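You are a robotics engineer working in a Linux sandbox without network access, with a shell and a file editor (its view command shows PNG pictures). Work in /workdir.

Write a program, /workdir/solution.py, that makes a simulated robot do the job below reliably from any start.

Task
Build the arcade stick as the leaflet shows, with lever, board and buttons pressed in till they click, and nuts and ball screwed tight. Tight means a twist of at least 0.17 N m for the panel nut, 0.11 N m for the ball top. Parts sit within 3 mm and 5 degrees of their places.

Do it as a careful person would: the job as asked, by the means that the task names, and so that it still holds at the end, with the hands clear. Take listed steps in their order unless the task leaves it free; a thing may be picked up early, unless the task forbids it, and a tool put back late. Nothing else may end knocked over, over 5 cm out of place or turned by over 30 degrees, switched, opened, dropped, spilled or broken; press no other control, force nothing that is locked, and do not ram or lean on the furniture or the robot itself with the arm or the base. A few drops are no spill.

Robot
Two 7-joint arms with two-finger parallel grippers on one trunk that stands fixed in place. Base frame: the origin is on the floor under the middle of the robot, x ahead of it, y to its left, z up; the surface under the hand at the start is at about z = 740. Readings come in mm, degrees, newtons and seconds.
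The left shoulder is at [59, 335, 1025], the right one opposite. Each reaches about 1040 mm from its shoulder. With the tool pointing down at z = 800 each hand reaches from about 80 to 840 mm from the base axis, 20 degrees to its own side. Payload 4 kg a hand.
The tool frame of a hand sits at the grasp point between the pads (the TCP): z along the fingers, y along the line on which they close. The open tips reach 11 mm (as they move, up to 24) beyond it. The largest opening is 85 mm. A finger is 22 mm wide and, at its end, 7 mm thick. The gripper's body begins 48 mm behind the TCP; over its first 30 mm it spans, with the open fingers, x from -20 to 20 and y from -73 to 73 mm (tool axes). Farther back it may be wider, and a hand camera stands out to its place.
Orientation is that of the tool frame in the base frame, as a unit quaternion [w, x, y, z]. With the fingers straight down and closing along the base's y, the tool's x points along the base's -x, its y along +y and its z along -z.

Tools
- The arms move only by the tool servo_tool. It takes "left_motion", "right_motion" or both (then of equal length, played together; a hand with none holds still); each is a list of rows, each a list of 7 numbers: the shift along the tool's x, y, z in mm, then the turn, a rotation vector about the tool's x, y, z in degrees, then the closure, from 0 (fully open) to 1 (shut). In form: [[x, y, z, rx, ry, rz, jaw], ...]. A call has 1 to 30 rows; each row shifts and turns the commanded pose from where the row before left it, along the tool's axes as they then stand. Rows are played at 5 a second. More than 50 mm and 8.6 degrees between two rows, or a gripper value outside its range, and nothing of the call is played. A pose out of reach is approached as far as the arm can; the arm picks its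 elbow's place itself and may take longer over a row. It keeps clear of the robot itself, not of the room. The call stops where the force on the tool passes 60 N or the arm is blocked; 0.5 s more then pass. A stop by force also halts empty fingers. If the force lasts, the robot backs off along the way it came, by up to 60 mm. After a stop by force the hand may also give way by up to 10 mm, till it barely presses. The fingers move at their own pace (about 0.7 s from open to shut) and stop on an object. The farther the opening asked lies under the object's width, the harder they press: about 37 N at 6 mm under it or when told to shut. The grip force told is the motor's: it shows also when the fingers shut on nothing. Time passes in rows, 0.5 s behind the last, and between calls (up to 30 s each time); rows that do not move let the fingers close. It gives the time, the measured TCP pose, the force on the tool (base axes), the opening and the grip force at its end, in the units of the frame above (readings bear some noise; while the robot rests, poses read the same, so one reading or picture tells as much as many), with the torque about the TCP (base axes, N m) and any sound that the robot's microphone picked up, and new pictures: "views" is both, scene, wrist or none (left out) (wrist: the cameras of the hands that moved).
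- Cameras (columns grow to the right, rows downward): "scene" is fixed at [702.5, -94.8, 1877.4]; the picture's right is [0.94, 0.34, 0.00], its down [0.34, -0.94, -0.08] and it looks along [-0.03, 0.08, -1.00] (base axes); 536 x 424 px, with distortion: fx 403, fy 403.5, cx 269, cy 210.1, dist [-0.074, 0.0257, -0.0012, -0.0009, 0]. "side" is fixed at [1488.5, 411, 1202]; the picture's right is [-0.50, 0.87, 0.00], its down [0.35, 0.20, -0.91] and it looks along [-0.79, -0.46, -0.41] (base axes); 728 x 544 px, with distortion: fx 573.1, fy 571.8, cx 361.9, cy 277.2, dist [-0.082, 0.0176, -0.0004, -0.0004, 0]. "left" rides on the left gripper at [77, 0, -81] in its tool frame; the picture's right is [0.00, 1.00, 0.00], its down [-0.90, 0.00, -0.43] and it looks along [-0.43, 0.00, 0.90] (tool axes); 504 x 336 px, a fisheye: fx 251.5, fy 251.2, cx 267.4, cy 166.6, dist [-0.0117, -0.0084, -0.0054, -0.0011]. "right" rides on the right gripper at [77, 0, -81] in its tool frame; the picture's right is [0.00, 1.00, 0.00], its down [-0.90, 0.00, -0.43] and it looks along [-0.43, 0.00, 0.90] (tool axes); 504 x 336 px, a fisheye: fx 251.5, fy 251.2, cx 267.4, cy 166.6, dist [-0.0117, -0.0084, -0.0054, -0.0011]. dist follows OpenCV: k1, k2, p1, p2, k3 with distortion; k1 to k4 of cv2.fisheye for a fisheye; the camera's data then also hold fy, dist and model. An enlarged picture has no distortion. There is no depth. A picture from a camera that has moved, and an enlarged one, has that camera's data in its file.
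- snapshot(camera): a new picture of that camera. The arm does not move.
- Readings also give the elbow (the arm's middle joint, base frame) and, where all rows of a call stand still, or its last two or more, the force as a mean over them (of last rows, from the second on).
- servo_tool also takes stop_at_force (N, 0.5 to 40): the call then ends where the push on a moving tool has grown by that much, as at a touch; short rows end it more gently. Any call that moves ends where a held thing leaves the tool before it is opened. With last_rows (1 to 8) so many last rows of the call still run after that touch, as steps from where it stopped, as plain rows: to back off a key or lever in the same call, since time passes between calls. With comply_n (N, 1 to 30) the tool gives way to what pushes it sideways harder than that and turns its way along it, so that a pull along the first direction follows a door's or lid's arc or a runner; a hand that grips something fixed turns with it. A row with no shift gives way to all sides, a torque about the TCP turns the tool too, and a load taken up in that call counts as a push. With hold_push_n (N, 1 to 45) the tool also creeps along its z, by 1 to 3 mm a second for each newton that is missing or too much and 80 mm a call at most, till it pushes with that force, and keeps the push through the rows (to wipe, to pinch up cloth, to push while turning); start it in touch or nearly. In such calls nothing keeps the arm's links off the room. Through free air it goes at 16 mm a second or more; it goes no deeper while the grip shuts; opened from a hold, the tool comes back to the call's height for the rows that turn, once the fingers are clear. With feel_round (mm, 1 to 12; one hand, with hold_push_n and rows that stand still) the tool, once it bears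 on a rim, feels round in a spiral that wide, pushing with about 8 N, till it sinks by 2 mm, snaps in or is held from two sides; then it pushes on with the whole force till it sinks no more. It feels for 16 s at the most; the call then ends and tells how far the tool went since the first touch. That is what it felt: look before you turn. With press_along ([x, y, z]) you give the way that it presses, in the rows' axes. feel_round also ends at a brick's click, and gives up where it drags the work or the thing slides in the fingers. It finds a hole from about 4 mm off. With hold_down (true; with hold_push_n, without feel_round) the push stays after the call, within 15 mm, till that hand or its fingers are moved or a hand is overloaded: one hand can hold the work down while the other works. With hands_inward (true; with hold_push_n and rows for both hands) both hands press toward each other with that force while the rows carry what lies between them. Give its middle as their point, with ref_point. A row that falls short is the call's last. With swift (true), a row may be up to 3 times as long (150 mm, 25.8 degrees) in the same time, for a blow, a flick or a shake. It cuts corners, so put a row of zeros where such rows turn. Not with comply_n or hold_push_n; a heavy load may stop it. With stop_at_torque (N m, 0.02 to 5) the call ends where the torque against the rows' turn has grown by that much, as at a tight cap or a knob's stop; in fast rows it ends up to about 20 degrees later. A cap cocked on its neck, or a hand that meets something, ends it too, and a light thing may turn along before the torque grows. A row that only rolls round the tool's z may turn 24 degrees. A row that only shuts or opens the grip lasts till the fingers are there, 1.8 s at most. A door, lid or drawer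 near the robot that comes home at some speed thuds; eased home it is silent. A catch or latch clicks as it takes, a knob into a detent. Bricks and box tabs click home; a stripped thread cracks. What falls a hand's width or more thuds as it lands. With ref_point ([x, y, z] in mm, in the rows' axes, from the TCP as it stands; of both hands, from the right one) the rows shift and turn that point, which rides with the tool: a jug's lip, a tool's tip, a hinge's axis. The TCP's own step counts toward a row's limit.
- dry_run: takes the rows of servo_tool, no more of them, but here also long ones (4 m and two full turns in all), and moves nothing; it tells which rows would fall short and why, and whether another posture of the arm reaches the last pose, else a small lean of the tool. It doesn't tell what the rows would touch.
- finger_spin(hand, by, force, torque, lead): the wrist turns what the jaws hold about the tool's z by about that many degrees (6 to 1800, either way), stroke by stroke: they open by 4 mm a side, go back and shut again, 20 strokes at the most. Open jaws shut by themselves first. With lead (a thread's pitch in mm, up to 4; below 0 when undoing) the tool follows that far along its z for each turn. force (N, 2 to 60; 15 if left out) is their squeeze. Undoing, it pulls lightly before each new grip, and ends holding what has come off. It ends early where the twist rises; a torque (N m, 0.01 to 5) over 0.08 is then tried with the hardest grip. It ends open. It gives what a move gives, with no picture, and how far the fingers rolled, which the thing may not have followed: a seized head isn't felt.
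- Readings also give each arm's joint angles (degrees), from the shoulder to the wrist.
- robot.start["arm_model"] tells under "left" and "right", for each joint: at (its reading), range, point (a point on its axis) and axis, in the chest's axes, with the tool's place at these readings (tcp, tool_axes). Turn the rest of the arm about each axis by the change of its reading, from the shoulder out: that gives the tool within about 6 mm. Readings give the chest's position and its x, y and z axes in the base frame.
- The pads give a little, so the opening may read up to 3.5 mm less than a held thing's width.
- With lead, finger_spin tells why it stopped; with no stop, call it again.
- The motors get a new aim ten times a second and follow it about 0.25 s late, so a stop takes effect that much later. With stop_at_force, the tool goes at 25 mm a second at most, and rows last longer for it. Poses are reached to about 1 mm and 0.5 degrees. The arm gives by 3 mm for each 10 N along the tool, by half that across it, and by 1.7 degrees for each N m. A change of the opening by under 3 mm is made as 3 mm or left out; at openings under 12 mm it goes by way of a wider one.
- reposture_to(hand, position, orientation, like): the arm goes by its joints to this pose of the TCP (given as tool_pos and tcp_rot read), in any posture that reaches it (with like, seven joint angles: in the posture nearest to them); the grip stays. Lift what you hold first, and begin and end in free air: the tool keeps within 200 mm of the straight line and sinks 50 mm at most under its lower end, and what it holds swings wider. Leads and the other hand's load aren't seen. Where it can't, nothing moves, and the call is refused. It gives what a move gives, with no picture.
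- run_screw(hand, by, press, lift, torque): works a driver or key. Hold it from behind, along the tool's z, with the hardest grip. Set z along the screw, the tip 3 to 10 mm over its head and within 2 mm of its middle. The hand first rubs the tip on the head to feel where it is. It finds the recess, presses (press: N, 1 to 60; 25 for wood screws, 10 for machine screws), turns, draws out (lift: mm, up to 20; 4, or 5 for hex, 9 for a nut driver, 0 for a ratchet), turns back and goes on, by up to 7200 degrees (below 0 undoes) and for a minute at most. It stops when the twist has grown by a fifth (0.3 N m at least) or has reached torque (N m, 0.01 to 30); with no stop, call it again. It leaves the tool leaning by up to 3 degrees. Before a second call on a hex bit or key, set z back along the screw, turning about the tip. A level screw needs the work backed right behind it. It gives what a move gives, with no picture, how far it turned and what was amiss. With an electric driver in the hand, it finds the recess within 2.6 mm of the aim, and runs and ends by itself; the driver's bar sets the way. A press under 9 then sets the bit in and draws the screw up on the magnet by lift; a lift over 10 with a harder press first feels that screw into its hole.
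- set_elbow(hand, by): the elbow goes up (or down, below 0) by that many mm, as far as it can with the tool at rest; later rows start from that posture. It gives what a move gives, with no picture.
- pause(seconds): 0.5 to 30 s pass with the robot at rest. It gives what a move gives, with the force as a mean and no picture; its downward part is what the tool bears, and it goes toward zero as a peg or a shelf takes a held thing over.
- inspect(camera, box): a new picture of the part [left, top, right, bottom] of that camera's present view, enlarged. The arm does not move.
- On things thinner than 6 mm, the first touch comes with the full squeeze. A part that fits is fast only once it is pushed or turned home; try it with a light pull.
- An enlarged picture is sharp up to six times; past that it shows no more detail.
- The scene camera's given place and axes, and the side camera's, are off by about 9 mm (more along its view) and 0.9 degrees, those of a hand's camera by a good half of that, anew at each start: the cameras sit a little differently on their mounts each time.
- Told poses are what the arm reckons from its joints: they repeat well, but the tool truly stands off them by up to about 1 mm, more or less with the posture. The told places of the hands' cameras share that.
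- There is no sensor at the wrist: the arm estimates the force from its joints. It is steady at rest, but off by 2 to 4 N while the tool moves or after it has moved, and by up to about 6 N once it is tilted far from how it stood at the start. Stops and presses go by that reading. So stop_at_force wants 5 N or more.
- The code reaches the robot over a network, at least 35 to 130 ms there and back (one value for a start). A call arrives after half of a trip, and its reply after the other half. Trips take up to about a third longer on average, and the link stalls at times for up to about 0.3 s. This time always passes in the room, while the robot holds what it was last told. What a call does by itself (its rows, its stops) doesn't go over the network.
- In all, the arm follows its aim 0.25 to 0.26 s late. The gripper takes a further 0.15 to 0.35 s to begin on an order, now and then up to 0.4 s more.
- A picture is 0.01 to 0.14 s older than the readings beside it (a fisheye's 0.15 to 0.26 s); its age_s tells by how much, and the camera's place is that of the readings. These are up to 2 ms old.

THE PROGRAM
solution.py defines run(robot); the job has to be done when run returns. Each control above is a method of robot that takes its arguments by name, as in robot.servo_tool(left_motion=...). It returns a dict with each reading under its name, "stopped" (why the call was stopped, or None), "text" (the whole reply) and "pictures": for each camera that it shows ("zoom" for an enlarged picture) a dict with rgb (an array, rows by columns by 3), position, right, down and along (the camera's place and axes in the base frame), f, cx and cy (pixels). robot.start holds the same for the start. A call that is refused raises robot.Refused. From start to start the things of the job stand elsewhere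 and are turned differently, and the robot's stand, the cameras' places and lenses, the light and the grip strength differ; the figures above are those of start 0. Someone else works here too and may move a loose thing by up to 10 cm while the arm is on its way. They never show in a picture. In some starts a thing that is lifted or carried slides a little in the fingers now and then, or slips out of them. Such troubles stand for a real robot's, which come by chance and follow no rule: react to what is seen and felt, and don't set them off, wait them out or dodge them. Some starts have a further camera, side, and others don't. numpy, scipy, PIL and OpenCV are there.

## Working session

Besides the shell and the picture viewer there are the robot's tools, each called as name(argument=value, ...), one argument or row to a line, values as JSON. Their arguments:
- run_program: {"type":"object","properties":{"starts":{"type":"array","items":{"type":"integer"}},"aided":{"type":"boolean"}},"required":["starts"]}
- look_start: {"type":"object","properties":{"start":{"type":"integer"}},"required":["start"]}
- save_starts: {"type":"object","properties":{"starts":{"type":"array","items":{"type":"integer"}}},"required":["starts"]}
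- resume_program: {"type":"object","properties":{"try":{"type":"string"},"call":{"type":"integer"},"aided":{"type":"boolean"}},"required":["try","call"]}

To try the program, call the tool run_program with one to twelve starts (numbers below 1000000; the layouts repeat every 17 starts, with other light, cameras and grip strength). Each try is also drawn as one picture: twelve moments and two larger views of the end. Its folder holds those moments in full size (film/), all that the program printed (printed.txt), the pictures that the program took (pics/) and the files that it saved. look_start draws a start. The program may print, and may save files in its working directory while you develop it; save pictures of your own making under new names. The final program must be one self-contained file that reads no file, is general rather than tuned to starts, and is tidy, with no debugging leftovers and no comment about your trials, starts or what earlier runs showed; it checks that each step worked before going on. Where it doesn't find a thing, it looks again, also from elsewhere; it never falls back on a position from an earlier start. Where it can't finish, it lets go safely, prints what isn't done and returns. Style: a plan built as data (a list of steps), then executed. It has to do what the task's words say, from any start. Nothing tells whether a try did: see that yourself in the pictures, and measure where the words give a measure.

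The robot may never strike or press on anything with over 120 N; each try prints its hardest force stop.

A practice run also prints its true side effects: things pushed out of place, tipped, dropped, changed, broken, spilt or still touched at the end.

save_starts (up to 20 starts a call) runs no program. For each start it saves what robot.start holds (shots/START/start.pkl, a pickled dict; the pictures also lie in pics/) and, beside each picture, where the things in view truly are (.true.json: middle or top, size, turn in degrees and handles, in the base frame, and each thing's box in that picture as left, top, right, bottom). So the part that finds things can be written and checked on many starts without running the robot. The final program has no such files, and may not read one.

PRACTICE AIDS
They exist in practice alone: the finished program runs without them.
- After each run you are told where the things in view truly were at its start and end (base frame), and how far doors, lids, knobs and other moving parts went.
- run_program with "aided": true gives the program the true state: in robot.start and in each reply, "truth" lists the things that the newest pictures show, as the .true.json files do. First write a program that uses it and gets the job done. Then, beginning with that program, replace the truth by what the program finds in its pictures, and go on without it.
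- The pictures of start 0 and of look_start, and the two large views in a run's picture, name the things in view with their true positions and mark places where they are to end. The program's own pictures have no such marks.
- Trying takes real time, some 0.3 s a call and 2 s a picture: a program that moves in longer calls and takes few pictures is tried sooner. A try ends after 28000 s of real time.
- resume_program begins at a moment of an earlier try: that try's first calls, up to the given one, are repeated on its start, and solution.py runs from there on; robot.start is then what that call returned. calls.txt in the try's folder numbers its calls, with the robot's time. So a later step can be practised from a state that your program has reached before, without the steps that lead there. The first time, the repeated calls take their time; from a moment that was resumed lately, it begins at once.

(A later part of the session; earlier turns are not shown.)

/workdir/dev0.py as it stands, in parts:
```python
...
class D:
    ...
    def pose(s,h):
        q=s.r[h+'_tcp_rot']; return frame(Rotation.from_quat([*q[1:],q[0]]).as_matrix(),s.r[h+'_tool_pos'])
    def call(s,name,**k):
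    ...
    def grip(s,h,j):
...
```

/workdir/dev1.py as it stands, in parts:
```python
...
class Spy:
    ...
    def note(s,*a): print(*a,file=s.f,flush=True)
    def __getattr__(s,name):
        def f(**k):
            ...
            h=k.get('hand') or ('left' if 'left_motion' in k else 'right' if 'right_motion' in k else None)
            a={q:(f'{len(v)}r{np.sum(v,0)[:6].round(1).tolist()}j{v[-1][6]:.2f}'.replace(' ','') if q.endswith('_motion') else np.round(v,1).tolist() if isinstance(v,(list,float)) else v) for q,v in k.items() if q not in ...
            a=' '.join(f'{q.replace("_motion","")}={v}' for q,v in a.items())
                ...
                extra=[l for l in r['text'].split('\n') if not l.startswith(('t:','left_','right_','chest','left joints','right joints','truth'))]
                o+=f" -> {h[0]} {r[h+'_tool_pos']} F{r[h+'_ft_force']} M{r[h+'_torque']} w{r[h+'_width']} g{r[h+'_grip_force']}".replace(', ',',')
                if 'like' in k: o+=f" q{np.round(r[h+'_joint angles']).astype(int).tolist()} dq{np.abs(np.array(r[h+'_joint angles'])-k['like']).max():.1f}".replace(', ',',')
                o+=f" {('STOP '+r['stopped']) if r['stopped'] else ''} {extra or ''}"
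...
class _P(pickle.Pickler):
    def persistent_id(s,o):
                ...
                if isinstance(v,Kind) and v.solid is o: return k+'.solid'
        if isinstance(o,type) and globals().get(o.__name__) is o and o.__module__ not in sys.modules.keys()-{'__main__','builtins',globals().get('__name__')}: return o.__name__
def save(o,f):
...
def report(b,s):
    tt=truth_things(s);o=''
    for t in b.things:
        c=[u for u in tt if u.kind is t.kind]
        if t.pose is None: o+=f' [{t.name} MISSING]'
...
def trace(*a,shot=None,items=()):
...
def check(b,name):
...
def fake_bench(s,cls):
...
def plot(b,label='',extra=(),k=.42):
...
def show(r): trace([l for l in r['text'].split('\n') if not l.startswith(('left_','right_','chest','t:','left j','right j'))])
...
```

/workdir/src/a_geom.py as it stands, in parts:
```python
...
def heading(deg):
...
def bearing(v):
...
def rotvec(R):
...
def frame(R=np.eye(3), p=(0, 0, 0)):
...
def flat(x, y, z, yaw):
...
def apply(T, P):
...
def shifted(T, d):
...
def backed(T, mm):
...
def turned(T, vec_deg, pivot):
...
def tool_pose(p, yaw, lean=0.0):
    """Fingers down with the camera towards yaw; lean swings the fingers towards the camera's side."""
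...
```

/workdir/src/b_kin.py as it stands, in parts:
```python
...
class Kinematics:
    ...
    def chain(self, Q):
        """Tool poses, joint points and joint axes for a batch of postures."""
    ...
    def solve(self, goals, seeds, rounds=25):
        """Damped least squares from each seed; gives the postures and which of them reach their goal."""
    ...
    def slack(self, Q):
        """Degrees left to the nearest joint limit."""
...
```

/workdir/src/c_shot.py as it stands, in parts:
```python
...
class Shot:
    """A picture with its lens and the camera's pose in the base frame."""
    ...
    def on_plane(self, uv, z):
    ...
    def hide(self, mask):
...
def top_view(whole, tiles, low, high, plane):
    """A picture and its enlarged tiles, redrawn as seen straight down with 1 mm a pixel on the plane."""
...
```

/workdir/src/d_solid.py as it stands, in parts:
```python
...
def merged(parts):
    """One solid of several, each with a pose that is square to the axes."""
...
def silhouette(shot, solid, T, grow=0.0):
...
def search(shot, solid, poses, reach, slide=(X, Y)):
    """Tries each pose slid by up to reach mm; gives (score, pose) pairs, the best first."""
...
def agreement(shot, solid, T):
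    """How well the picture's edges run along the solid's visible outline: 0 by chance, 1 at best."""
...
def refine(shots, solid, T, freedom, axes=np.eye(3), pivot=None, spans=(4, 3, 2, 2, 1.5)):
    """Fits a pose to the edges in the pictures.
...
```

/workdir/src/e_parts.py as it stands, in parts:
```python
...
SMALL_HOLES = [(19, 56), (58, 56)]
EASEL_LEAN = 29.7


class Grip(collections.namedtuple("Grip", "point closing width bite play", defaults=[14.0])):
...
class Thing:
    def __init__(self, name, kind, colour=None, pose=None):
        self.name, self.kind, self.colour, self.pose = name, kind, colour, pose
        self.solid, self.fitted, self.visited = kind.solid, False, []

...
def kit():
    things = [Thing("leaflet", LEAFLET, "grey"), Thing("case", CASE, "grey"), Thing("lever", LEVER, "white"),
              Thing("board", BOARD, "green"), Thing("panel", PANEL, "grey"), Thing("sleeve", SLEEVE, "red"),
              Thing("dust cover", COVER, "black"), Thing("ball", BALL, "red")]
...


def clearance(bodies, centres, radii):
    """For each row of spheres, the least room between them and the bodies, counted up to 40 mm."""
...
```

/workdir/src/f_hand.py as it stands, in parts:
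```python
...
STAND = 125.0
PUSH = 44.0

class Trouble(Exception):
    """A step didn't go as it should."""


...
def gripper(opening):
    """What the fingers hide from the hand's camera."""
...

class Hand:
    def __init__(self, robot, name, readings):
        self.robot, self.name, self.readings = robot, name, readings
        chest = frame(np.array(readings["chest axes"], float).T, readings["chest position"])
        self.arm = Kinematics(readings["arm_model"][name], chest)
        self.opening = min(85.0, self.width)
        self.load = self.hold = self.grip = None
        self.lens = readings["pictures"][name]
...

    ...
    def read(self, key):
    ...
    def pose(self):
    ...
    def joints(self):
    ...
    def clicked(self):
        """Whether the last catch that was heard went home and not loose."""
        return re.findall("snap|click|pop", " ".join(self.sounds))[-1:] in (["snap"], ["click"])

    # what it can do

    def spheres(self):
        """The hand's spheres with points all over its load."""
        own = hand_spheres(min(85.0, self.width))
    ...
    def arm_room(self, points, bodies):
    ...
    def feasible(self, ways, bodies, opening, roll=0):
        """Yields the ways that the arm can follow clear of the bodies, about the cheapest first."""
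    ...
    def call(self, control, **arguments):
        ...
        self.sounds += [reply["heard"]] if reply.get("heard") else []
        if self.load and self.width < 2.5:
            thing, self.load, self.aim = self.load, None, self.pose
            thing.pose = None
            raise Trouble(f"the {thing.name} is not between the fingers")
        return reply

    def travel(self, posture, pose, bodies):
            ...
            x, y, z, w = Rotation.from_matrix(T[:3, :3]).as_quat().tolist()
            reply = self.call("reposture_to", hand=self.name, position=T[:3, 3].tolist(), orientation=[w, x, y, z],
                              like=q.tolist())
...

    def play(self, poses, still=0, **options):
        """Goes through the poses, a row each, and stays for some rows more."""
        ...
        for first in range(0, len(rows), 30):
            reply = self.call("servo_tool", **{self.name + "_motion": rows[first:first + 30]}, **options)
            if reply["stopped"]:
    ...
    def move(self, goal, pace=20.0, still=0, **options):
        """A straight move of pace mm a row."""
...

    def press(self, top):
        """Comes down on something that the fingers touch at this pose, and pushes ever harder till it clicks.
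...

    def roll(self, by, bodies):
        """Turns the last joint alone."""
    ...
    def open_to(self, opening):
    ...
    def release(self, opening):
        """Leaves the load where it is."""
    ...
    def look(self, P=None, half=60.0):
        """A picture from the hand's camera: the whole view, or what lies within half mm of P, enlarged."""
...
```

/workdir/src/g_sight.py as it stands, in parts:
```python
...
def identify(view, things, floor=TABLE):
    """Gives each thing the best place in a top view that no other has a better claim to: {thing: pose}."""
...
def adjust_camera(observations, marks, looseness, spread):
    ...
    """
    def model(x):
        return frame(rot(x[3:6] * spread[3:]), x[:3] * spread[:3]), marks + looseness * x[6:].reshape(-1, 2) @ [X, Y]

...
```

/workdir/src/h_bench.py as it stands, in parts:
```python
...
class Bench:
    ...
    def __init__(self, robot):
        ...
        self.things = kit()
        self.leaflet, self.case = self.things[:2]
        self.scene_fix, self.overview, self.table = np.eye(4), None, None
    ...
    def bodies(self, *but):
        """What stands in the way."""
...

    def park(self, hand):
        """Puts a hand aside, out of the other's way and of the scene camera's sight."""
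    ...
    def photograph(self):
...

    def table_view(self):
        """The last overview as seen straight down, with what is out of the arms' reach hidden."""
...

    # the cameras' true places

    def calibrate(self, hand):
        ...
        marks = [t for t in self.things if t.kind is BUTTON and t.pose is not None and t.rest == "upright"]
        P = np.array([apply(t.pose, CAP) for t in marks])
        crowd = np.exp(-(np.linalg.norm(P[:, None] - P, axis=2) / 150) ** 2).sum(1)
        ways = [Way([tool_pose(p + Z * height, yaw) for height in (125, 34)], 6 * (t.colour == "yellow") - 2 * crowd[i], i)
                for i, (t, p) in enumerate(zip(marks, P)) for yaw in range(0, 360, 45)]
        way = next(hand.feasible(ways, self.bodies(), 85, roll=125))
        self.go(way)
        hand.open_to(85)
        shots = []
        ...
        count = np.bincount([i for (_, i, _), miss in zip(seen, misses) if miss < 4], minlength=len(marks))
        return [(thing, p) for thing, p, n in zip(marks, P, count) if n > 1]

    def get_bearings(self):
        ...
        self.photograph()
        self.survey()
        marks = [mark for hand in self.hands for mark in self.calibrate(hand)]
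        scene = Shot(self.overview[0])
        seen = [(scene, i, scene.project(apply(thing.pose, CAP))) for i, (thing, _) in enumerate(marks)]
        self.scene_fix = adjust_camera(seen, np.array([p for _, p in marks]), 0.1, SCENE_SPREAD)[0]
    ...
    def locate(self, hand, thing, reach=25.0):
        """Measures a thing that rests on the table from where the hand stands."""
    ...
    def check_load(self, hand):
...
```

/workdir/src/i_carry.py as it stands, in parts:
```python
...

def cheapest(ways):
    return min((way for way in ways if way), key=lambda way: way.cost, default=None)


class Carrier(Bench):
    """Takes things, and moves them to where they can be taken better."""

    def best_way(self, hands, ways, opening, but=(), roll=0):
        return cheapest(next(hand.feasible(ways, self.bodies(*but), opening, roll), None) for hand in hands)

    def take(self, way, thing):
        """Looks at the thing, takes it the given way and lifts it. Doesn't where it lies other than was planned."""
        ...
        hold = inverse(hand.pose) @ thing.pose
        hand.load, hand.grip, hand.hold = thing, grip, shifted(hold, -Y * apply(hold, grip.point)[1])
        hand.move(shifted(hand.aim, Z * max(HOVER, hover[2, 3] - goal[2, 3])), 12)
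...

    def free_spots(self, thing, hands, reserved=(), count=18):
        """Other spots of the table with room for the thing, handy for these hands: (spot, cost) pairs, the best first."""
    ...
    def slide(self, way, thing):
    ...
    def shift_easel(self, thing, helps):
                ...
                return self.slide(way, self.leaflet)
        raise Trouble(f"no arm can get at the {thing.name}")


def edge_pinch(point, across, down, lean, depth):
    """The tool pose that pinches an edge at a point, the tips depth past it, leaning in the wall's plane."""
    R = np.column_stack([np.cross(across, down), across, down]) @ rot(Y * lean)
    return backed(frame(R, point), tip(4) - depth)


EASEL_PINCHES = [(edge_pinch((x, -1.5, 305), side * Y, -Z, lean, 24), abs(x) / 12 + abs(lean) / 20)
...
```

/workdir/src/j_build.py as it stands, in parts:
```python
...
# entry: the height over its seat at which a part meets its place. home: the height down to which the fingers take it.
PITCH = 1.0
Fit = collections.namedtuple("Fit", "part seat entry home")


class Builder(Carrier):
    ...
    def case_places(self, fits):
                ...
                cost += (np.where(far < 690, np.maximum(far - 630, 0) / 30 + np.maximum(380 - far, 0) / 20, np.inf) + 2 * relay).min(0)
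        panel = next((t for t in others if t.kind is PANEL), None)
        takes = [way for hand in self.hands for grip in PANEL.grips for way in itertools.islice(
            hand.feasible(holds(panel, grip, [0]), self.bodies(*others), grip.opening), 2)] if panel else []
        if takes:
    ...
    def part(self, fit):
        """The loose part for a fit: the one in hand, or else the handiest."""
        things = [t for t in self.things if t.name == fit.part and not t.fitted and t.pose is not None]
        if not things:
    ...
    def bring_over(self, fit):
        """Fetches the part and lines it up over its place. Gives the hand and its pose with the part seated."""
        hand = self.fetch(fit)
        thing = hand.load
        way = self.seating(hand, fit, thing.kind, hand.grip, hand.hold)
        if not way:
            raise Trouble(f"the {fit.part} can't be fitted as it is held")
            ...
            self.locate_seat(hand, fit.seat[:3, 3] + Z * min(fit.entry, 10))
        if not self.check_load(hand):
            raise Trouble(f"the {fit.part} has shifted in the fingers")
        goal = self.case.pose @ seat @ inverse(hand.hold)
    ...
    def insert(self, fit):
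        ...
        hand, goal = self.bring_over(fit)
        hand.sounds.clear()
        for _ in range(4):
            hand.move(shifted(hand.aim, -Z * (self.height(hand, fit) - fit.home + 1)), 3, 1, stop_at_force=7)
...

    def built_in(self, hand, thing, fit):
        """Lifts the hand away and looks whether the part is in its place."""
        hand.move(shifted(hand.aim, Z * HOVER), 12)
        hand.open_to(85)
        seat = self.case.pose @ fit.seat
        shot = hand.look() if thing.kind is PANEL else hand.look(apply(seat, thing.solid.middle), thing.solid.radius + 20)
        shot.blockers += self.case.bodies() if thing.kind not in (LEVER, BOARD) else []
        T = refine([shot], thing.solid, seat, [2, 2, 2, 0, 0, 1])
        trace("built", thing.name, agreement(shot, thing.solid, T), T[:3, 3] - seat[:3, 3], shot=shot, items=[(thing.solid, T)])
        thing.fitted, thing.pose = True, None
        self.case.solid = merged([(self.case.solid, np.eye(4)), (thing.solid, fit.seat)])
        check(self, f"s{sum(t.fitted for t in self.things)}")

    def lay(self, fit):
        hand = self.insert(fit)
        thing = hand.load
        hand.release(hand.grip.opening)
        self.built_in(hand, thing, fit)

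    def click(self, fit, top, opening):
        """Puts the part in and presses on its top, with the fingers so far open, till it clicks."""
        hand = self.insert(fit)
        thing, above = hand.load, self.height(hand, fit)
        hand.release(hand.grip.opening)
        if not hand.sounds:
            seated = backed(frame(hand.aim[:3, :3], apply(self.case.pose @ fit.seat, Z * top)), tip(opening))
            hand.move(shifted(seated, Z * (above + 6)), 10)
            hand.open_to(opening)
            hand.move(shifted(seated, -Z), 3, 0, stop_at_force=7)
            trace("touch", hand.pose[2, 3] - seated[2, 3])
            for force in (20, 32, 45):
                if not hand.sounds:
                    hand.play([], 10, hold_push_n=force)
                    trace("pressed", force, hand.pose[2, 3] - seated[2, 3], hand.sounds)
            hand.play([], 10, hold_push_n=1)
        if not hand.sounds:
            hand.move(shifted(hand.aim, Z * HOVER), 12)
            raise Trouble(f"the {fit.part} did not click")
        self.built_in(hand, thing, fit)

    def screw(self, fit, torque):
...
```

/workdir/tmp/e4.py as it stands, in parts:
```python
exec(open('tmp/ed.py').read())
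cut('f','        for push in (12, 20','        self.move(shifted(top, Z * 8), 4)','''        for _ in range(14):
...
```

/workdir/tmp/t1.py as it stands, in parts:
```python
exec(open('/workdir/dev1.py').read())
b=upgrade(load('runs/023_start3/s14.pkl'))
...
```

```bash
cd /workdir && cat tmp/ed.py && cat > tmp/e5.py <<'E'
exec(open('tmp/ed.py').read())
# ---- hand
sub('f','PUSH = 44.0','PUSH = 50.0')
sub('f','''    """A step didn't go as it should."""
''','''    """A step didn't go as it should; it may after a fresh look."""


class Defeat(Exception):
    """Something went wrong that the hands can't mend."""
''')
sub('f','''        return re.findall("snap|click|pop", " ".join(self.sounds))[-1:] in (["snap"], ["click"])
''','''        return re.findall("snap|click|pop", " ".join(self.sounds))[-1:] in (["snap"], ["click"])

    @property
    def popped(self):
        return "pop" in " ".join(self.sounds) and not self.clicked
''')
sub('f','''        if self.load and self.width < 2.5:
            thing, self.load, self.aim = self.load, None, self.pose
            thing.pose = None
            raise Trouble(f"the {thing.name} is not between the fingers")
''','''        if self.load and (self.width < 2.5 or "left the tool" in (reply["stopped"] or "")):
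            thing, self.load, self.aim = self.load, None, self.pose
            thing.pose = None
            raise Trouble(f"the {thing.name} has slipped out of the fingers")
''')
cut('f','    def press(self, top):','    def roll(self, by, bodies):','''    def press(self, seated, above):
        """Comes down on a part that stands so far above its seat, and pushes ever harder till it clicks.

        The arm gives sideways under load; the aim is corrected for that, so that the push stays straight.
        """
        self.move(shifted(seated, Z * (above + 6)), 10, 2)
        rest = self.force
        self.move(shifted(seated, -Z * 2), 3, 1, stop_at_force=7)
        trace("touch", self.pose[:3, 3] - seated[:3, 3])
        for _ in range(14):
            felt, drift = self.force - rest, (self.pose - seated)[:3, 3]
            if self.clicked or felt[2] > PUSH - 2:
                break
            aside = np.clip(0.25 * felt - 0.5 * drift, -3, 3) * (1, 1, 0)
            if self.move(shifted(self.aim, aside - Z * np.clip(0.3 * (PUSH - felt[2]), 1.5, 5)), 2.5, 3)["stopped"]:
                break
        trace("pressed", self.force - rest, (self.pose - seated)[:3, 3], self.sounds)
        if not self.clicked:
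            self.play([], 15, hold_push_n=45)
            trace("leaned", self.force - rest, (self.pose - seated)[:3, 3], self.sounds)
            self.play([], 10, hold_push_n=1)
        self.move(shifted(seated, Z * 10), 5)

    def twist(self, by):
        """Rolls the tool about its own axis, clockwise as seen from above."""
        rows = max(1, math.ceil(abs(by) / 23))
        return self.play([self.aim @ flat(0, 0, 0, by * (i + 1) / rows) for i in range(rows)])

    def wind_back(self, to):
        """Twists till the last joint stands so many degrees short of the middle of its range."""
        self.twist(-to - self.joints[6] * self.arm.roll_sense)

    def spin(self, by, torque, **options):
        """Screws on what is between the fingers. Gives the turns made, and the twist that it took in the end, if any."""
        reply = self.call("finger_spin", hand=self.name, by=by, lead=PITCH, torque=torque, **options)
        self.aim, self.opening, why = self.pose, self.width, reply["stopped"] or ""
        slipped = re.search(r"at about ([0-9.]+) N m", why)
        trace("spun", reply["fingers rolled"], why, self.sounds)
        return reply["fingers rolled"] / 360, float(slipped[1]) if slipped else torque if "torque asked" in why else 0.0

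''')
sub('e','EASEL_LEAN = 29.7\n','EASEL_LEAN = 29.7\nPITCH = 1.0\n')
sub('e','self.solid, self.fitted, self.visited = kind.solid, False, []','self.solid, self.seat, self.visited = kind.solid, None, []')
# ---- bench
sub('h','''    def park(self, hand):''','''    def best_way(self, hands, ways, opening, but=(), roll=0):
        return cheapest(next(hand.feasible(ways, self.bodies(*but), opening, roll), None) for hand in hands)

    def park(self, hand):''')
sub('i','''    def best_way(self, hands, ways, opening, but=(), roll=0):
        return cheapest(next(hand.feasible(ways, self.bodies(*but), opening, roll), None) for hand in hands)

''','')
sub('i','''def cheapest(ways):
    return min((way for way in ways if way), key=lambda way: way.cost, default=None)


''','')
sub('f','''class Hand:''','''def cheapest(ways):
    return min((way for way in ways if way), key=lambda way: way.cost, default=None)


class Hand:''')
cut('h','    def table_view(self):','    # the cameras\' true places','''    def table_view(self, floor=TABLE):
        """The last overview as seen straight down, with what is out of the arms' reach hidden."""
        whole, *tiles = [Shot(picture, self.scene_fix) for picture in self.overview]
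        view = top_view(whole, tiles, (170, -700), (1250, 620), floor)
        P = view.on_plane(np.dstack(np.meshgrid(*map(np.arange, view.size))), floor)
        reach = np.min([np.hypot(*(P - hand.arm.shoulder)[..., :2].T).T for hand in self.hands], 0)
        view.hide(((reach > 1120) | (P[..., 0] < 190)).astype(np.uint8))
        return view

    def loose(self):
        return [thing for thing in self.things if thing.seat is None and thing not in [hand.load for hand in self.hands]]

    def missing(self):
        return [thing for thing in self.loose() if thing.pose is None]

    def survey(self):
        """Finds the loose things in the last overview: on the table, or else in or on the case."""
        found = identify(self.table_view(), self.loose())
        for thing in self.loose():
            thing.pose = found.get(thing, thing.pose if thing in (self.leaflet, self.case) else None)
        small = [thing for thing in self.missing() if thing.kind is not PANEL]
        if small and self.case.pose is not None:
            floor = TABLE + (FLOOR if self.panel.seat is None else DECK)
            view = self.table_view(floor)
            view.hide(1 - silhouette(view, CASE.solid, self.case.pose))
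            for thing in self.things:
                if thing.seat is not None and thing.name in [t.name for t in small]:
                    view.hide(silhouette(view, thing.solid, self.case.pose @ thing.seat))
            for thing, T in identify(view, small, floor).items():
                thing.pose = T
        trace("survey", [t.name for t in self.missing()], report_moves(self))

    def look_round(self):
        """Looks for missing things with the hands' cameras, from one place after another."""
        for x, y in itertools.product((320, 560, 800), (-330, 0, 330)):
            ways = [Way([tool_pose((x, y, TABLE + height), yaw, lean)], height / 20 + lean / 12)
                    for height in (200, 340) for yaw in range(0, 360, 45) for lean in (0, 25)]
            way = self.missing() and self.best_way(self.hands, ways, 85)
            if way:
                self.go(way)
                way.hand.open_to(85)
                shot = way.hand.look()
                shot.hide(silhouette(shot, gripper(85), way.hand.pose))
                view = top_view(shot, [], (x - 300, y - 300), (x + 300, y + 300), TABLE)
                for thing in self.loose():
                    if thing.pose is not None and thing is not self.leaflet:
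                        view.hide(silhouette(view, thing.solid, thing.pose, 3.0))
                for thing, T in identify(view, self.missing()).items():
                    thing.pose = T
                trace("look round", x, y, [t.name for t in self.missing()], shot=view, items=[(t.solid, t.pose) for t in self.loose() if t.pose is not None])

    def take_stock(self):
        """Finds all loose things afresh; looks again, and from elsewhere, for those that don't show."""
        for _ in range(2):
            self.photograph()
            self.survey()
            if not self.missing():
                return
        self.look_round()
        if self.missing():
            raise Trouble(f"the {self.missing()[0].name} is nowhere to be seen")

''')
sub('h','self.leaflet, self.case = self.things[:2]','self.leaflet, self.case, self.panel = self.things[:3]')
sub('e','''Thing("case", CASE, "grey"), Thing("lever", LEVER, "white"),
              Thing("board", BOARD, "green"), Thing("panel", PANEL, "grey"), Thing("sleeve", SLEEVE, "red"),''','''Thing("case", CASE, "grey"), Thing("panel", PANEL, "grey"),
              Thing("lever", LEVER, "white"), Thing("board", BOARD, "green"), Thing("sleeve", SLEEVE, "red"),''')
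sub('h','''        P = np.array([apply(t.pose, CAP) for t in marks])
''','''        if len(marks) < 3:
            raise Trouble("too few buttons show")
        P = np.array([apply(t.pose, CAP) for t in marks])
''')
sub('h','''        way = next(hand.feasible(ways, self.bodies(), 85, roll=125))
        self.go(way)
''','''        way = self.best_way([hand], ways, 85, roll=125)
        if not way:
            raise Trouble(f"the {hand.name} camera gets no view of the buttons")
        self.go(way)
''')
sub('h','''        return [(thing, p) for thing, p, n in zip(marks, P, count) if n > 1]
''','''        trace("calibrated", hand.name, count, way.note, np.median(misses), hand.fix[:3, 3], rotvec(hand.fix))
        if count[way.note] < 5:
            raise Trouble(f"the {hand.name} camera's views of a button don't agree")
        return [(thing, p) for thing, p, n in zip(marks, P, count) if n > 1]
''')
sub('h','''        self.survey()
        feet =''','''        self.survey()
        if self.missing():
            self.take_stock()
        feet =''')
sub('g','''    def model(x):
''','''    if len(observations) < 3:
        raise Trouble("too few buttons show")

    def model(x):
''')
# ---- carry
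sub('i','''    def free_spots(self''','''    def put_back(self, hand):
        """Sets the load down where it was taken from, or else anywhere on the table."""
        thing = hand.load
        self.check_load(hand)
        places = [(thing.pose, 0)]
        if thing.kind is not PANEL:
            places += [(T, cost + 20) for T, cost in self.targets(thing, thing.rest, [hand], ())]
        way = self.best_way([hand], landings(hand.hold, places), hand.grip.opening)
        self.put(way or Way(landings(hand.hold, places)[0].poses, 0, thing.pose, hand, hand.source))

    def clear_hands(self):
        """Lifts the hands off whatever they were at, and empties them."""
        for hand in self.hands:
            if not hand.parked:
                hand.opening = hand.opening if hand.load else max(hand.opening, hand.width)
                hand.move(shifted(hand.aim, Z * np.clip(TABLE + 190 - hand.pose[2, 3], 0, HOVER)), 10)
                if hand.load:
                    self.put_back(hand)

    def free_spots(self''')
sub('i','''        hand.load, hand.grip, hand.hold = thing, grip,''','''        hand.source = way.posture
        hand.load, hand.grip, hand.hold = thing, grip,''')
sub('f','self.load = self.hold = self.grip = None','self.load = self.hold = self.grip = self.source = None')
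sub('i','''        raise Trouble(f"no arm can get at the {thing.name}")
''','''        raise Trouble(f"no arm can get at the {thing.name}")

    def restore_easel(self):
        if self.leaflet_home is not None:
            way = self.plan_slide(self.leaflet, self.leaflet_home, EASEL_PINCHES)
            if not way:
                raise Trouble("no arm gets at the leaflet")
            self.slide(way, self.leaflet)
''')
# ---- build
sub('j','PITCH = 1.0\n','')
sub('j','if t.name == fit.part and not t.fitted and t.pose is not None]','if t.name == fit.part and t.seat is None and t.pose is not None]')
sub('j','''        panel = next((t for t in others if t.kind is PANEL), None)
''','''        panel = self.panel
''')
sub('j','grip.opening), 2)] if panel else []','grip.opening), 2)]')
sub('j','''        if not self.check_load(hand):
            raise''','''        taken = hand.hold
        if not self.check_load(hand) or gap(hand.hold, taken)[1] > 12:
            raise''')
sub('j','''        hand.sounds.clear()
        for _ in range(4):''','''        for _ in range(4):''')
sub('j','''        hand = self.fetch(fit)
        thing = hand.load
''','''        hand = self.fetch(fit)
        thing = hand.load
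        hand.sounds.clear()
''')
cut('j','    def built_in(self, hand, thing, fit):',None,'''    def built_in(self, hand, thing, fit):
        """Lifts the hand away and looks whether the part is in its place."""
        hand.move(shifted(hand.aim, Z * HOVER), 12)
        hand.open_to(85)
        if hand.popped:
            raise Defeat(f"a catch came loose while the {fit.part} was fitted")
        seat = self.case.pose @ fit.seat
        shot = hand.look() if thing.kind is PANEL else hand.look(apply(seat, thing.solid.middle), thing.solid.radius + 20)
        shot.blockers += self.case.bodies() if thing.kind not in (LEVER, BOARD) else []
        T = refine([shot], thing.solid, seat, [2, 2, 2, 0, 0, 1])
        trace("built", thing.name, agreement(shot, thing.solid, T), T[:3, 3] - seat[:3, 3], hand.sounds, shot=shot, items=[(thing.solid, T)])
        if agreement(shot, thing.solid, T) < CLEAR or gap(T, seat)[0] > 5:
            raise Trouble(f"the {fit.part} does not sit in its place")
        thing.seat, thing.pose = fit.seat, None
        self.case.solid = merged([(self.case.solid, np.eye(4)), (thing.solid, fit.seat)])

    def lay(self, fit):
        if fit.part == self.panel.name:
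            self.measure_case()
        hand = self.insert(fit)
        thing = hand.load
        hand.release(hand.grip.opening)
        self.built_in(hand, thing, fit)

    def measure_case(self):
        """Looks at the case from above; a hand that holds the panel can't."""
        ways = [Way([tool_pose(self.case.middle + Z * 120 - 30 * heading(yaw), yaw)]) for yaw in range(0, 360, 30)]
        way = self.best_way([hand for hand in self.hands if not hand.parked], ways, 85) or self.best_way(self.hands, ways, 85)
        if way:
            self.go(way)
            way.hand.open_to(85)
            self.locate(way.hand, self.case, 12)

    def click(self, fit, top, opening):
        """Puts the part in and presses on its top, with the fingers so far open, till it clicks."""
        hand = self.insert(fit)
        thing, above = hand.load, self.height(hand, fit)
        hand.release(hand.grip.opening)
        seated = backed(frame(hand.aim[:3, :3], apply(self.case.pose @ fit.seat, Z * top)), tip(opening))
        for _ in range(3):
            if not hand.clicked:
                hand.move(shifted(seated, Z * (above + 6)), 10)
                hand.open_to(opening)
                hand.press(seated, above)
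        if not hand.clicked:
            hand.move(shifted(hand.aim, Z * HOVER), 12)
            raise Defeat(f"the {fit.part} does not click")
        self.built_in(hand, thing, fit)

    def screw(self, fit, tight):
        """Sets the part on its thread and turns it down till it takes well over the twist that counts as tight."""
        hand = self.insert(fit)
        thing, above = hand.load, self.height(hand, fit)
        seated, turns, twist = shifted(hand.pose, -Z * above), 0.0, 0.0
        thing.pose, hand.load = hand.pose @ hand.hold, None
        for _ in range(8):
            made, twist = hand.spin(1080, 2.5 * tight)
            turns += made
            if twist >= tight:
                break
            hand.open_to(hand.grip.opening)
            hand.move(frame(hand.aim[:3, :3], seated[:3, 3] + Z * max(0, above - turns * PITCH - 1)))
        hand.open_to(hand.grip.opening)
        if twist < tight or turns * PITCH < above - 3:
            hand.move(shifted(hand.aim, Z * HOVER), 12)
            raise Defeat(f"the {fit.part} does not screw tight")
        self.built_in(hand, thing, fit)

    def crown(self, fit, tight):
        """Lets the ball down onto the shaft, runs it down its thread between barely touching fingers, and tightens it.

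        A firm grip on the turning ball would prise the lever out of its clips.
        """
        hand, seated = self.bring_over(fit)
        thing, width = hand.load, hand.grip.width
        if hand.move(shifted(seated, Z * fit.home), 2, 3, stop_at_force=7)["stopped"]:
            hand.move(shifted(seated, Z * (fit.entry + 30)))
            raise Trouble(f"the {fit.part} does not go into its place")
        hand.release(hand.grip.opening)
        centre, above = np.r_[apply(self.case.pose @ fit.seat, 0 * Z)[:2], seated[2, 3]], fit.home - 2.0

        def touch(short):
            hand.open_to(width + 4.5)
            hand.wind_back(short)
            hand.move(tool_pose(centre + Z * above, bearing(hand.aim[:3, 0])), 2, 1)
            hand.open_to(width - 1)

        hand.move(tool_pose(centre + Z * above, bearing(hand.aim[:3, 0])), 2)
        for strokes in (7, 3, 3, 3):
            for _ in range(strokes):
                touch(160)
                hand.twist(320)
                above = max(0.0, above - PITCH)
            touch(100)
            twist = hand.spin(60, 2.2 * tight, force=3)[1]
            if twist >= tight:
                break
        hand.open_to(hand.grip.opening)
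        if twist < tight:
            hand.move(shifted(hand.aim, Z * HOVER), 12)
            raise Defeat(f"the {fit.part} does not screw tight")
        self.built_in(hand, thing, fit)

    # carrying on after trouble

    def attempt(self, step):
        """Carries out a step; after trouble, empties the hands, looks afresh and tries again."""
        for tries in range(TRIES):
            try:
                if tries:
                    self.clear_hands()
                if tries and self.table is not None:
                    self.take_stock()
                return step.action(self, *step.arguments)
            except (Trouble, self.robot.Refused) as trouble:
                print(f"{step.what}: {trouble}")
                trace("TROUBLE", step.what, trouble)
        raise Defeat(f"it went wrong {TRIES} times")

    def withdraw(self):
        """Lets go of anything still held and takes the hands away from the work."""
        for action in (self.clear_hands, *[functools.partial(self.park, hand) for hand in self.hands]):
            try:
                action()
            except (Trouble, self.robot.Refused) as trouble:
                print(f"withdraw the hands: {trouble}")
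''')
sub('j','Fit = collections.namedtuple("Fit", "part seat entry home")\n','Fit = collections.namedtuple("Fit", "part seat entry home")\nTRIES = 6\n')
open('src/k_plan.py','w').write('''

# ---------------------------------------------------------------- the plan

Step = collections.namedtuple("Step", "what action arguments")


def fit_at(part, place, height, entry, home):
    return Fit(part, flat(*place, height, 0), entry, home)


# The leaflet's steps: how, which part goes where in the case, and the figures that the action needs.
FITTINGS = [
    (Builder.click, fit_at("lever", LEVER_AT, FLOOR, 8, 3.5), 32.5, 30),
    (Builder.click, fit_at("board", BOARD_AT, 13.5, 6, 2), 13, 18),
    (Builder.lay, fit_at("panel", (0, 0), RIM, 46, 0)),
    *[(Builder.screw, fit_at("nut", stud, DECK, 12, 6), 0.17) for stud in STUDS],
    *[(Builder.click, fit_at(colour + " button", hole, DECK - 27, 27, 13), 34, 0)
      for colour, holes in BUTTON_HOLES.items() for hole in holes],
    *[(Builder.click, fit_at("small button", hole, DECK - 27, 27, 13), 34, 0) for hole in SMALL_HOLES],
    (Builder.lay, fit_at("sleeve", LEVER_AT, 43.5, 53, 0)),
    (Builder.lay, fit_at("dust cover", LEVER_AT, DECK, 42, 0)),
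    (Builder.crown, fit_at("ball", LEVER_AT, 103.2, 10.5, 6.6), 0.11),
]
PLAN = [
    Step("find the parts", Builder.get_bearings, []),
    Step("set the case out", Builder.set_out, [[fit for _, fit, *_ in FITTINGS]]),
    *[Step(f"fit the {fit.part}", action, [fit, *figures]) for action, fit, *figures in FITTINGS],
    Step("put the leaflet back", Builder.restore_easel, []),
]


def run(robot):
    builder, left = Builder(robot), list(PLAN)
    try:
        while left:
            builder.attempt(left[0])
            left.pop(0)
            check(builder, f"s{len(PLAN) - len(left)}")
    except Defeat as defeat:
        print(f"Stopped at '{left[0].what}': {defeat}. Not done: {', '.join(step.what for step in left)}.")
    builder.withdraw()
''')
E
python3 tmp/e5.py && grep -n "fitted" src/*.py dev1.py | cut -c1-140
```

```text
def sub(f,a,b,n=1):
    f='/workdir/src/'+[x for x in __import__('os').listdir('/workdir/src') if x.startswith(f+'_')][0]
    s=open(f).read();assert a in s,(f,a);open(f,'w').write(s.replace(a,b,n))
def cut(f,a,b,new):
    f='/workdir/src/'+[x for x in __import__('os').listdir('/workdir/src') if x.startswith(f+'_')][0]
    s=open(f).read();i=s.index(a);j=s.index(b,i) if b else len(s);open(f,'w').write(s[:i]+new+s[j:])
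src/j_build.py:117:        """The best way to take the thing so that it can be fitted straight away, or None."""
src/j_build.py:157:            raise Trouble(f"the {fit.part} can't be fitted as it is held")
src/j_build.py:189:            raise Defeat(f"a catch came loose while the {fit.part} was fitted")
dev1.py:93:def named(b,n): return [t for t in b.things if t.name==n and not t.fitted][0]
```

```bash
cd /workdir && cat > tmp/e6.py <<'E'
exec(open('tmp/ed.py').read())
sub('f','''        if self.load and (self.width < 2.5 or "left the tool" in (reply["stopped"] or "")):
''','''        if self.load and "left the tool" in (reply["stopped"] or ""):
            self.aim = self.pose
            self.play([], 4)
        if self.load and self.width < 2.5:
''')
cut('j','    def built_in(self, hand, thing, fit):','    def measure_case(self):','''    def leave(self, hand, fit, fault=None):
        """Lifts the hand off a part. A fault, or a catch that was heard to come loose, ends the work."""
        hand.move(shifted(hand.aim, Z * HOVER), 12)
        if hand.popped or fault:
            raise Defeat(f"the {fit.part} {fault}" if fault else "a catch has come loose")

    def built_in(self, thing, fit):
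        thing.seat, thing.pose = fit.seat, None
        self.case.solid = merged([(self.case.solid, np.eye(4)), (thing.solid, fit.seat)])

    def lay(self, fit):
        """Puts the part in its place, and looks whether it sits there."""
        if fit.part == self.panel.name:
            self.measure_case()
        hand = self.insert(fit)
        thing, seat = hand.load, self.case.pose @ fit.seat
        hand.release(hand.grip.opening)
        self.leave(hand, fit)
        hand.open_to(85)
        for _ in range(2):
            shot = hand.look() if thing is self.panel else hand.look(apply(seat, thing.solid.middle), thing.solid.radius + 20)
            shot.blockers += self.case.bodies()
            T = refine([shot], thing.solid, seat, [2, 2, 2, 0, 0, 1])
            trace("built", thing.name, agreement(shot, thing.solid, T), T[:3, 3] - seat[:3, 3], hand.sounds, shot=shot, items=[(thing.solid, T)])
            if agreement(shot, thing.solid, T) > CLEAR and gap(T, seat)[0] < 5:
                return self.built_in(thing, fit)
            hand.roll(-math.copysign(60, hand.joints[6]), self.bodies(thing))
        raise Trouble(f"the {fit.part} does not sit in its place")

''')
sub('j','''        if not hand.clicked:
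            hand.move(shifted(hand.aim, Z * HOVER), 12)
            raise Defeat(f"the {fit.part} does not click")
        self.built_in(hand, thing, fit)
''','''        self.leave(hand, fit, None if hand.clicked else "does not click")
        self.built_in(thing, fit)
''')
sub('j','''        if twist < tight or turns * PITCH < above - 3:
            hand.move(shifted(hand.aim, Z * HOVER), 12)
            raise Defeat(f"the {fit.part} does not screw tight")
        self.built_in(hand, thing, fit)
''','''        self.leave(hand, fit, "does not screw tight" if twist < tight else "jams" if turns * PITCH < above - 3 else None)
        self.built_in(thing, fit)
''')
sub('j','''        if twist < tight:
            hand.move(shifted(hand.aim, Z * HOVER), 12)
            raise Defeat(f"the {fit.part} does not screw tight")
        self.built_in(hand, thing, fit)
''','''        self.leave(hand, fit, "does not screw tight" if twist < tight else None)
        self.built_in(thing, fit)
''')
E
python3 tmp/e6.py
sed -i 's/and not t.fitted\]\[0\]/and t.seat is None][0]/' dev1.py
cat >> dev1.py <<'E'
def report_moves(b):
    old=getattr(b,'_old',None);b._old=[(t.name,t.middle,t.rest) for t in b.loose() if t.pose is not None]
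    if old is None: return ''
    out=''
    for n,m,r in b._old:
        d=min([np.linalg.norm(m-q) for k,q,_ in old if k==n] or [999])
        if d>12: out+=f' {n}>{d:.0f}@{m.round().astype(int).tolist()}{r[0]}'
    return out
E
cat > dry.py <<'E'
"""offline logic test: perception and contact are stubbed, kinematics are real"""
exec(open('/workdir/dev1.py').read())
import traceback
LOG=[]
def trace(*a,**k):
    if a[0] in('stage','case','TROUBLE','WARN'): LOG.append(' '.join(f'{x:.0f}' if isinstance(x,float) else str(np.round(x,1)) if isinstance(x,np.ndarray) else str(x) for x in a))
def check(b,n): pass
class Refused(Exception): pass
def fake_call(h,control,**k):
    R=h.readings;n=h.name;out={'stopped':None};b=h.bench;b.calls+=1
    def put(T,q):
        x,y,z,w=Rotation.from_matrix(T[:3,:3]).as_quat();R[n+'_tcp_rot']=[w,x,y,z];R[n+'_tool_pos']=T[:3,3].copy();R[n+'_joint angles']=q
    if control=='reposture_to':
        w,x,y,z=k['orientation'];T=frame(Rotation.from_quat([x,y,z,w]).as_matrix(),k['position']);Q,ok=h.arm.solve(T,k['like'])
        if not ok[0] or h.arm.slack(Q[0])<0: trace('WARN','reposture refused',b.now);raise Refused('no')
        put(T,Q[0])
    elif control=='servo_tool':
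        T,q=h.pose,h.joints;warn=set()
        for r in k[n+'_motion']:
            if np.linalg.norm(r[:3])>50 or np.linalg.norm(r[3:5])>8.6 or abs(r[5])>(24 if np.linalg.norm(r[3:5])<1e-3 else 8.6): warn.add('row too long')
            if np.abs(r[:6]).max()<1e-9: continue
            T=T@frame(rot(r[3:6]),r[:3]);Q,ok=h.arm.solve(T,q);q=Q[0]
            if not ok[0]: warn.add('reach')
            if h.arm.slack(q)<0: warn.add(f'limit{np.minimum(q-h.arm.low,h.arm.high-q).argmin()+1}')
        if h.arm_room(h.arm.chain(q)[1],b.bodies())[0]<-3: warn.add('arm hits')
        if warn: trace('WARN',b.now,n,warn,traceback.extract_stack()[-4].name)
        put(T,q);R[n+'_width']=max(85*(1-r[6]),b.obstacle if r[6]>.99 else 0)
    elif control=='finger_spin': out.update({'stopped':'the twist rose to the torque asked for','fingers rolled':2160.})
    return out
Hand.call=fake_call
def fp(h,seated,above): h.move(seated);h.move(shifted(seated,Z*10));h.sounds.append('snap')
Hand.press=fp
class NoShot: blockers=[]
Hand.look=lambda h,*a:NoShot()
refine=lambda s,so,T,*a,**k:T
agreement=lambda *a:1.
class Dry(Builder):
    obstacle=0;calls=0;now=''
    def locate(s,h,t,reach=0): return t.pose
    def locate_seat(s,*a): pass
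    def check_load(s,h): return True
    def take_stock(s): pass
    def take(s,way,t): s.obstacle=way.note.width;return super().take(way,t)
    def slide(s,way,t): s.obstacle=4;trace('stage','slide',t.name,way.hand.name);return super().slide(way,t)
def jiggle(b,seed):
    rng=np.random.default_rng(seed)
    for t in b.things[1:]:
        for _ in range(20):
            big=t.solid.radius>70
            T=shifted(turned(t.pose,Z*rng.uniform(-1,1)*(10 if big else 180),t.middle),np.r_[rng.uniform(-1,1,2)*(15 if big else 25),0])
            P=apply(T,t.solid.cloud[::2])
            if clearance(b.bodies(t),P[None],0.)[0]>20: t.pose=T;break
def one(s):
    LOG.clear();t0=time.process_time();b=fake_bench(s,Dry);b.robot.Refused=Refused
    if s>=17: jiggle(b,s)
    for h in b.hands: h.bench=b
    im=plot(b,s);res='ok'
    for h in b.hands: h.move(shifted(h.aim,Z*max(0,1070-h.pose[2,3])));b.park(h)
    try:
        for st in PLAN[1:]:
            b.now=st.what;b.attempt(st)
            if st is PLAN[1]: im=np.hstack([im,plot(b,'set')])
    except Defeat as e: res=f'FAILED at {b.now}'
    except Exception: res=f'CRASH at {b.now} '+traceback.format_exc()[-700:]
    cv2.imwrite(f'tmp/dry{s}.png',np.hstack([im,plot(b,'end')]))
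    open(f'tmp/dry{s}.txt','w').write('\n'.join(LOG)+'\n')
    st=[l.split()[1]+(':'+l.split()[2] if l.split()[1]=='slide' else '') for l in LOG if l.startswith('stage')]
    return f"{s} {res} cpu{time.process_time()-t0:.0f} calls{b.calls} {' '.join(st)}"+''.join('\n    '+l[:150] for l in dict.fromkeys(l for l in LOG if l.startswith(('WARN','TROUBLE'))))
if __name__=='__main__':
    import multiprocessing as mp,io,contextlib
    TRIES=2
    def q(s):
        with contextlib.redirect_stdout(io.StringIO()): return one(s)
    with mp.get_context('fork').Pool(2) as p:
        for r in p.imap_unordered(q,eval(sys.argv[1])): print(r,flush=True)
E
OMP_NUM_THREADS=1 OPENBLAS_NUM_THREADS=1 timeout 560 python3 dry.py "range(17)"
```

```text
multiprocessing.pool.RemoteTraceback: 
"""
Traceback (most recent call last):
  File "/workdir/dry.py", line 73, in q
    with contextlib.redirect_stdout(io.StringIO()): return one(s)
                                                           ~~~^^^
  File "/workdir/dry.py", line 65, in one
    cv2.imwrite(f'tmp/dry{s}.png',np.hstack([im,plot(b,'end')]))
                                                ~~~~^^^^^^^^^
  File "<string>", line 123, in plot
  File "/workdir/src/a_geom.py", line 57, in apply
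    return np.asarray(P, float) @ T[:3, :3].T + T[:3, 3]
                                  ~^^^^^^^^
TypeError: 'NoneType' object is not subscriptable
"""

The above exception was the direct cause of the following exception:

Traceback (most recent call last):
  File "/workdir/dry.py", line 75, in <module>
    for r in p.imap_unordered(q,eval(sys.argv[1])): print(r,flush=True)
             ~~~~~~~~~~~~~~~~^^^^^^^^^^^^^^^^^^^^^
TypeError: 'NoneType' object is not subscriptable
```

```bash
cd /workdir && sed -i 's/^    for t in b.things:\n        for s,T in t.bodies():/X/' dev1.py && python3 - <<'E'
s=open('dev1.py').read()
s=s.replace("    for t in b.things:\n        for s,T in t.bodies():","    for t in [t for t in b.things if t.pose is not None]:\n        for s,T in t.bodies():")
open('dev1.py','w').write(s)
E
OMP_NUM_THREADS=1 OPENBLAS_NUM_THREADS=1 timeout 570 python3 dry.py "range(17)"
```

```text
0 ok cpu11 calls520 sleeve small yellow small slide:case lever lever slide:leaflet board small slide:leaflet
1 ok cpu13 calls518 blue small slide:case slide:leaflet lever lever board small small ball slide:leaflet
2 ok cpu8 calls489 blue slide:case lever lever board yellow small small
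3 ok cpu13 calls537 red yellow slide:case slide:leaflet lever lever board nut small small small slide:leaflet
4 ok cpu12 calls530 nut yellow slide:case slide:leaflet lever lever board red small small small slide:leaflet
5 ok cpu12 calls505 small yellow small slide:case lever lever board small
6 ok cpu9 calls481 nut small slide:case lever lever board small
7 FAILED at fit the lever cpu6 calls75 yellow nut blue slide:case slide:leaflet
    TROUBLE fit the lever no arm can get at the lever
8 ok cpu11 calls506 red slide:case lever lever board small small small small
9 FAILED at fit the blue button cpu10 calls313 slide:case slide:leaflet lever lever board yellow
    TROUBLE fit the blue button the left arm finds no free way
10 ok cpu10 calls481 sleeve small slide:case lever slide:leaflet board small slide:leaflet
11 FAILED at set the case out cpu15 calls5 
    TROUBLE set the case out there is no place for the case within the arms' reach
12 ok cpu11 calls486 small slide:case slide:leaflet lever lever board nut small slide:leaflet
13 ok cpu13 calls523 blue red green slide:case lever lever board small small small
14 ok cpu13 calls520 small green blue slide:case slide:leaflet lever lever board small small slide:leaflet
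15 FAILED at fit the lever cpu6 calls51 red blue slide:case
    TROUBLE fit the lever no arm can get at the lever
16 ok cpu15 calls502 small green slide:case slide:leaflet lever lever small small small slide:leaflet
```

```bash
cd /workdir && for s in 7 9 11 15; do echo "-- $s"; cut -c1-140 tmp/dry$s.txt; done; python3 - <<'E'
import cv2,numpy as np
ims=[cv2.imread(f'tmp/dry{s}.png') for s in (7,9,11,15)]
W=max(i.shape[1] for i in ims)
cv2.imwrite('tmp/m.png',np.vstack([np.pad(i,((0,0),(0,W-i.shape[1]),(0,0)),constant_values=255) for i in ims]))
E
```

```text
-- 7
case ('left', array([-100.,   40.]), np.float64(75.00000000000001)) ['yellow button', 'nut', 'blue button']
stage yellow button right 34 [ 0.  0. -1.] [ 0.  0. -1.] [295. 120. 740.]
stage nut right 26 [ 0.  0. -1.] [ 0.  0. -1.] [ 535. -135.  740.]
stage blue button right 34 [ 0.  0. -1.] [ 0.  0. -1.] [340. -60. 740.]
stage slide case left
stage slide leaflet right
TROUBLE fit the lever no arm can get at the lever
TROUBLE fit the lever no arm can get at the lever
-- 9
case ('left', array([-60., -20.]), np.float64(45.0)) []
stage slide case left
stage slide leaflet right
stage lever right 61 [ 0.9 -0.2 -0.5] [ 0.4 -0.8 -0.5] [ 310. -164.  766.]
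stage lever left 52 [-0.  -0.5 -0.9] [-0.4 -0.8 -0.5] [ 310. -120.  740.]
stage board right 46 [ 0.5  0.1 -0.8] [ 0.3 -0.5 -0.8] [ 310. -120.  740.]
stage yellow button left 34 [ 0.4 -0.2 -0.9] [ 0.  -0.4 -0.9] [ 310. -120.  740.]
TROUBLE fit the blue button the left arm finds no free way
TROUBLE fit the blue button the left arm finds no free way
-- 11
TROUBLE set the case out there is no place for the case within the arms' reach
TROUBLE set the case out there is no place for the case within the arms' reach
-- 15
case ('left', array([-100.,  -40.]), np.float64(29.999999999999993)) ['red button', 'blue button']
stage red button right 34 [ 0.  0. -1.] [ 0.  0. -1.] [295.  45. 740.]
stage blue button right 34 [ 0.  0. -1.] [ 0.  0. -1.] [340. 105. 740.]
stage slide case left
TROUBLE fit the lever no arm can get at the lever
TROUBLE fit the lever no arm can get at the lever
```

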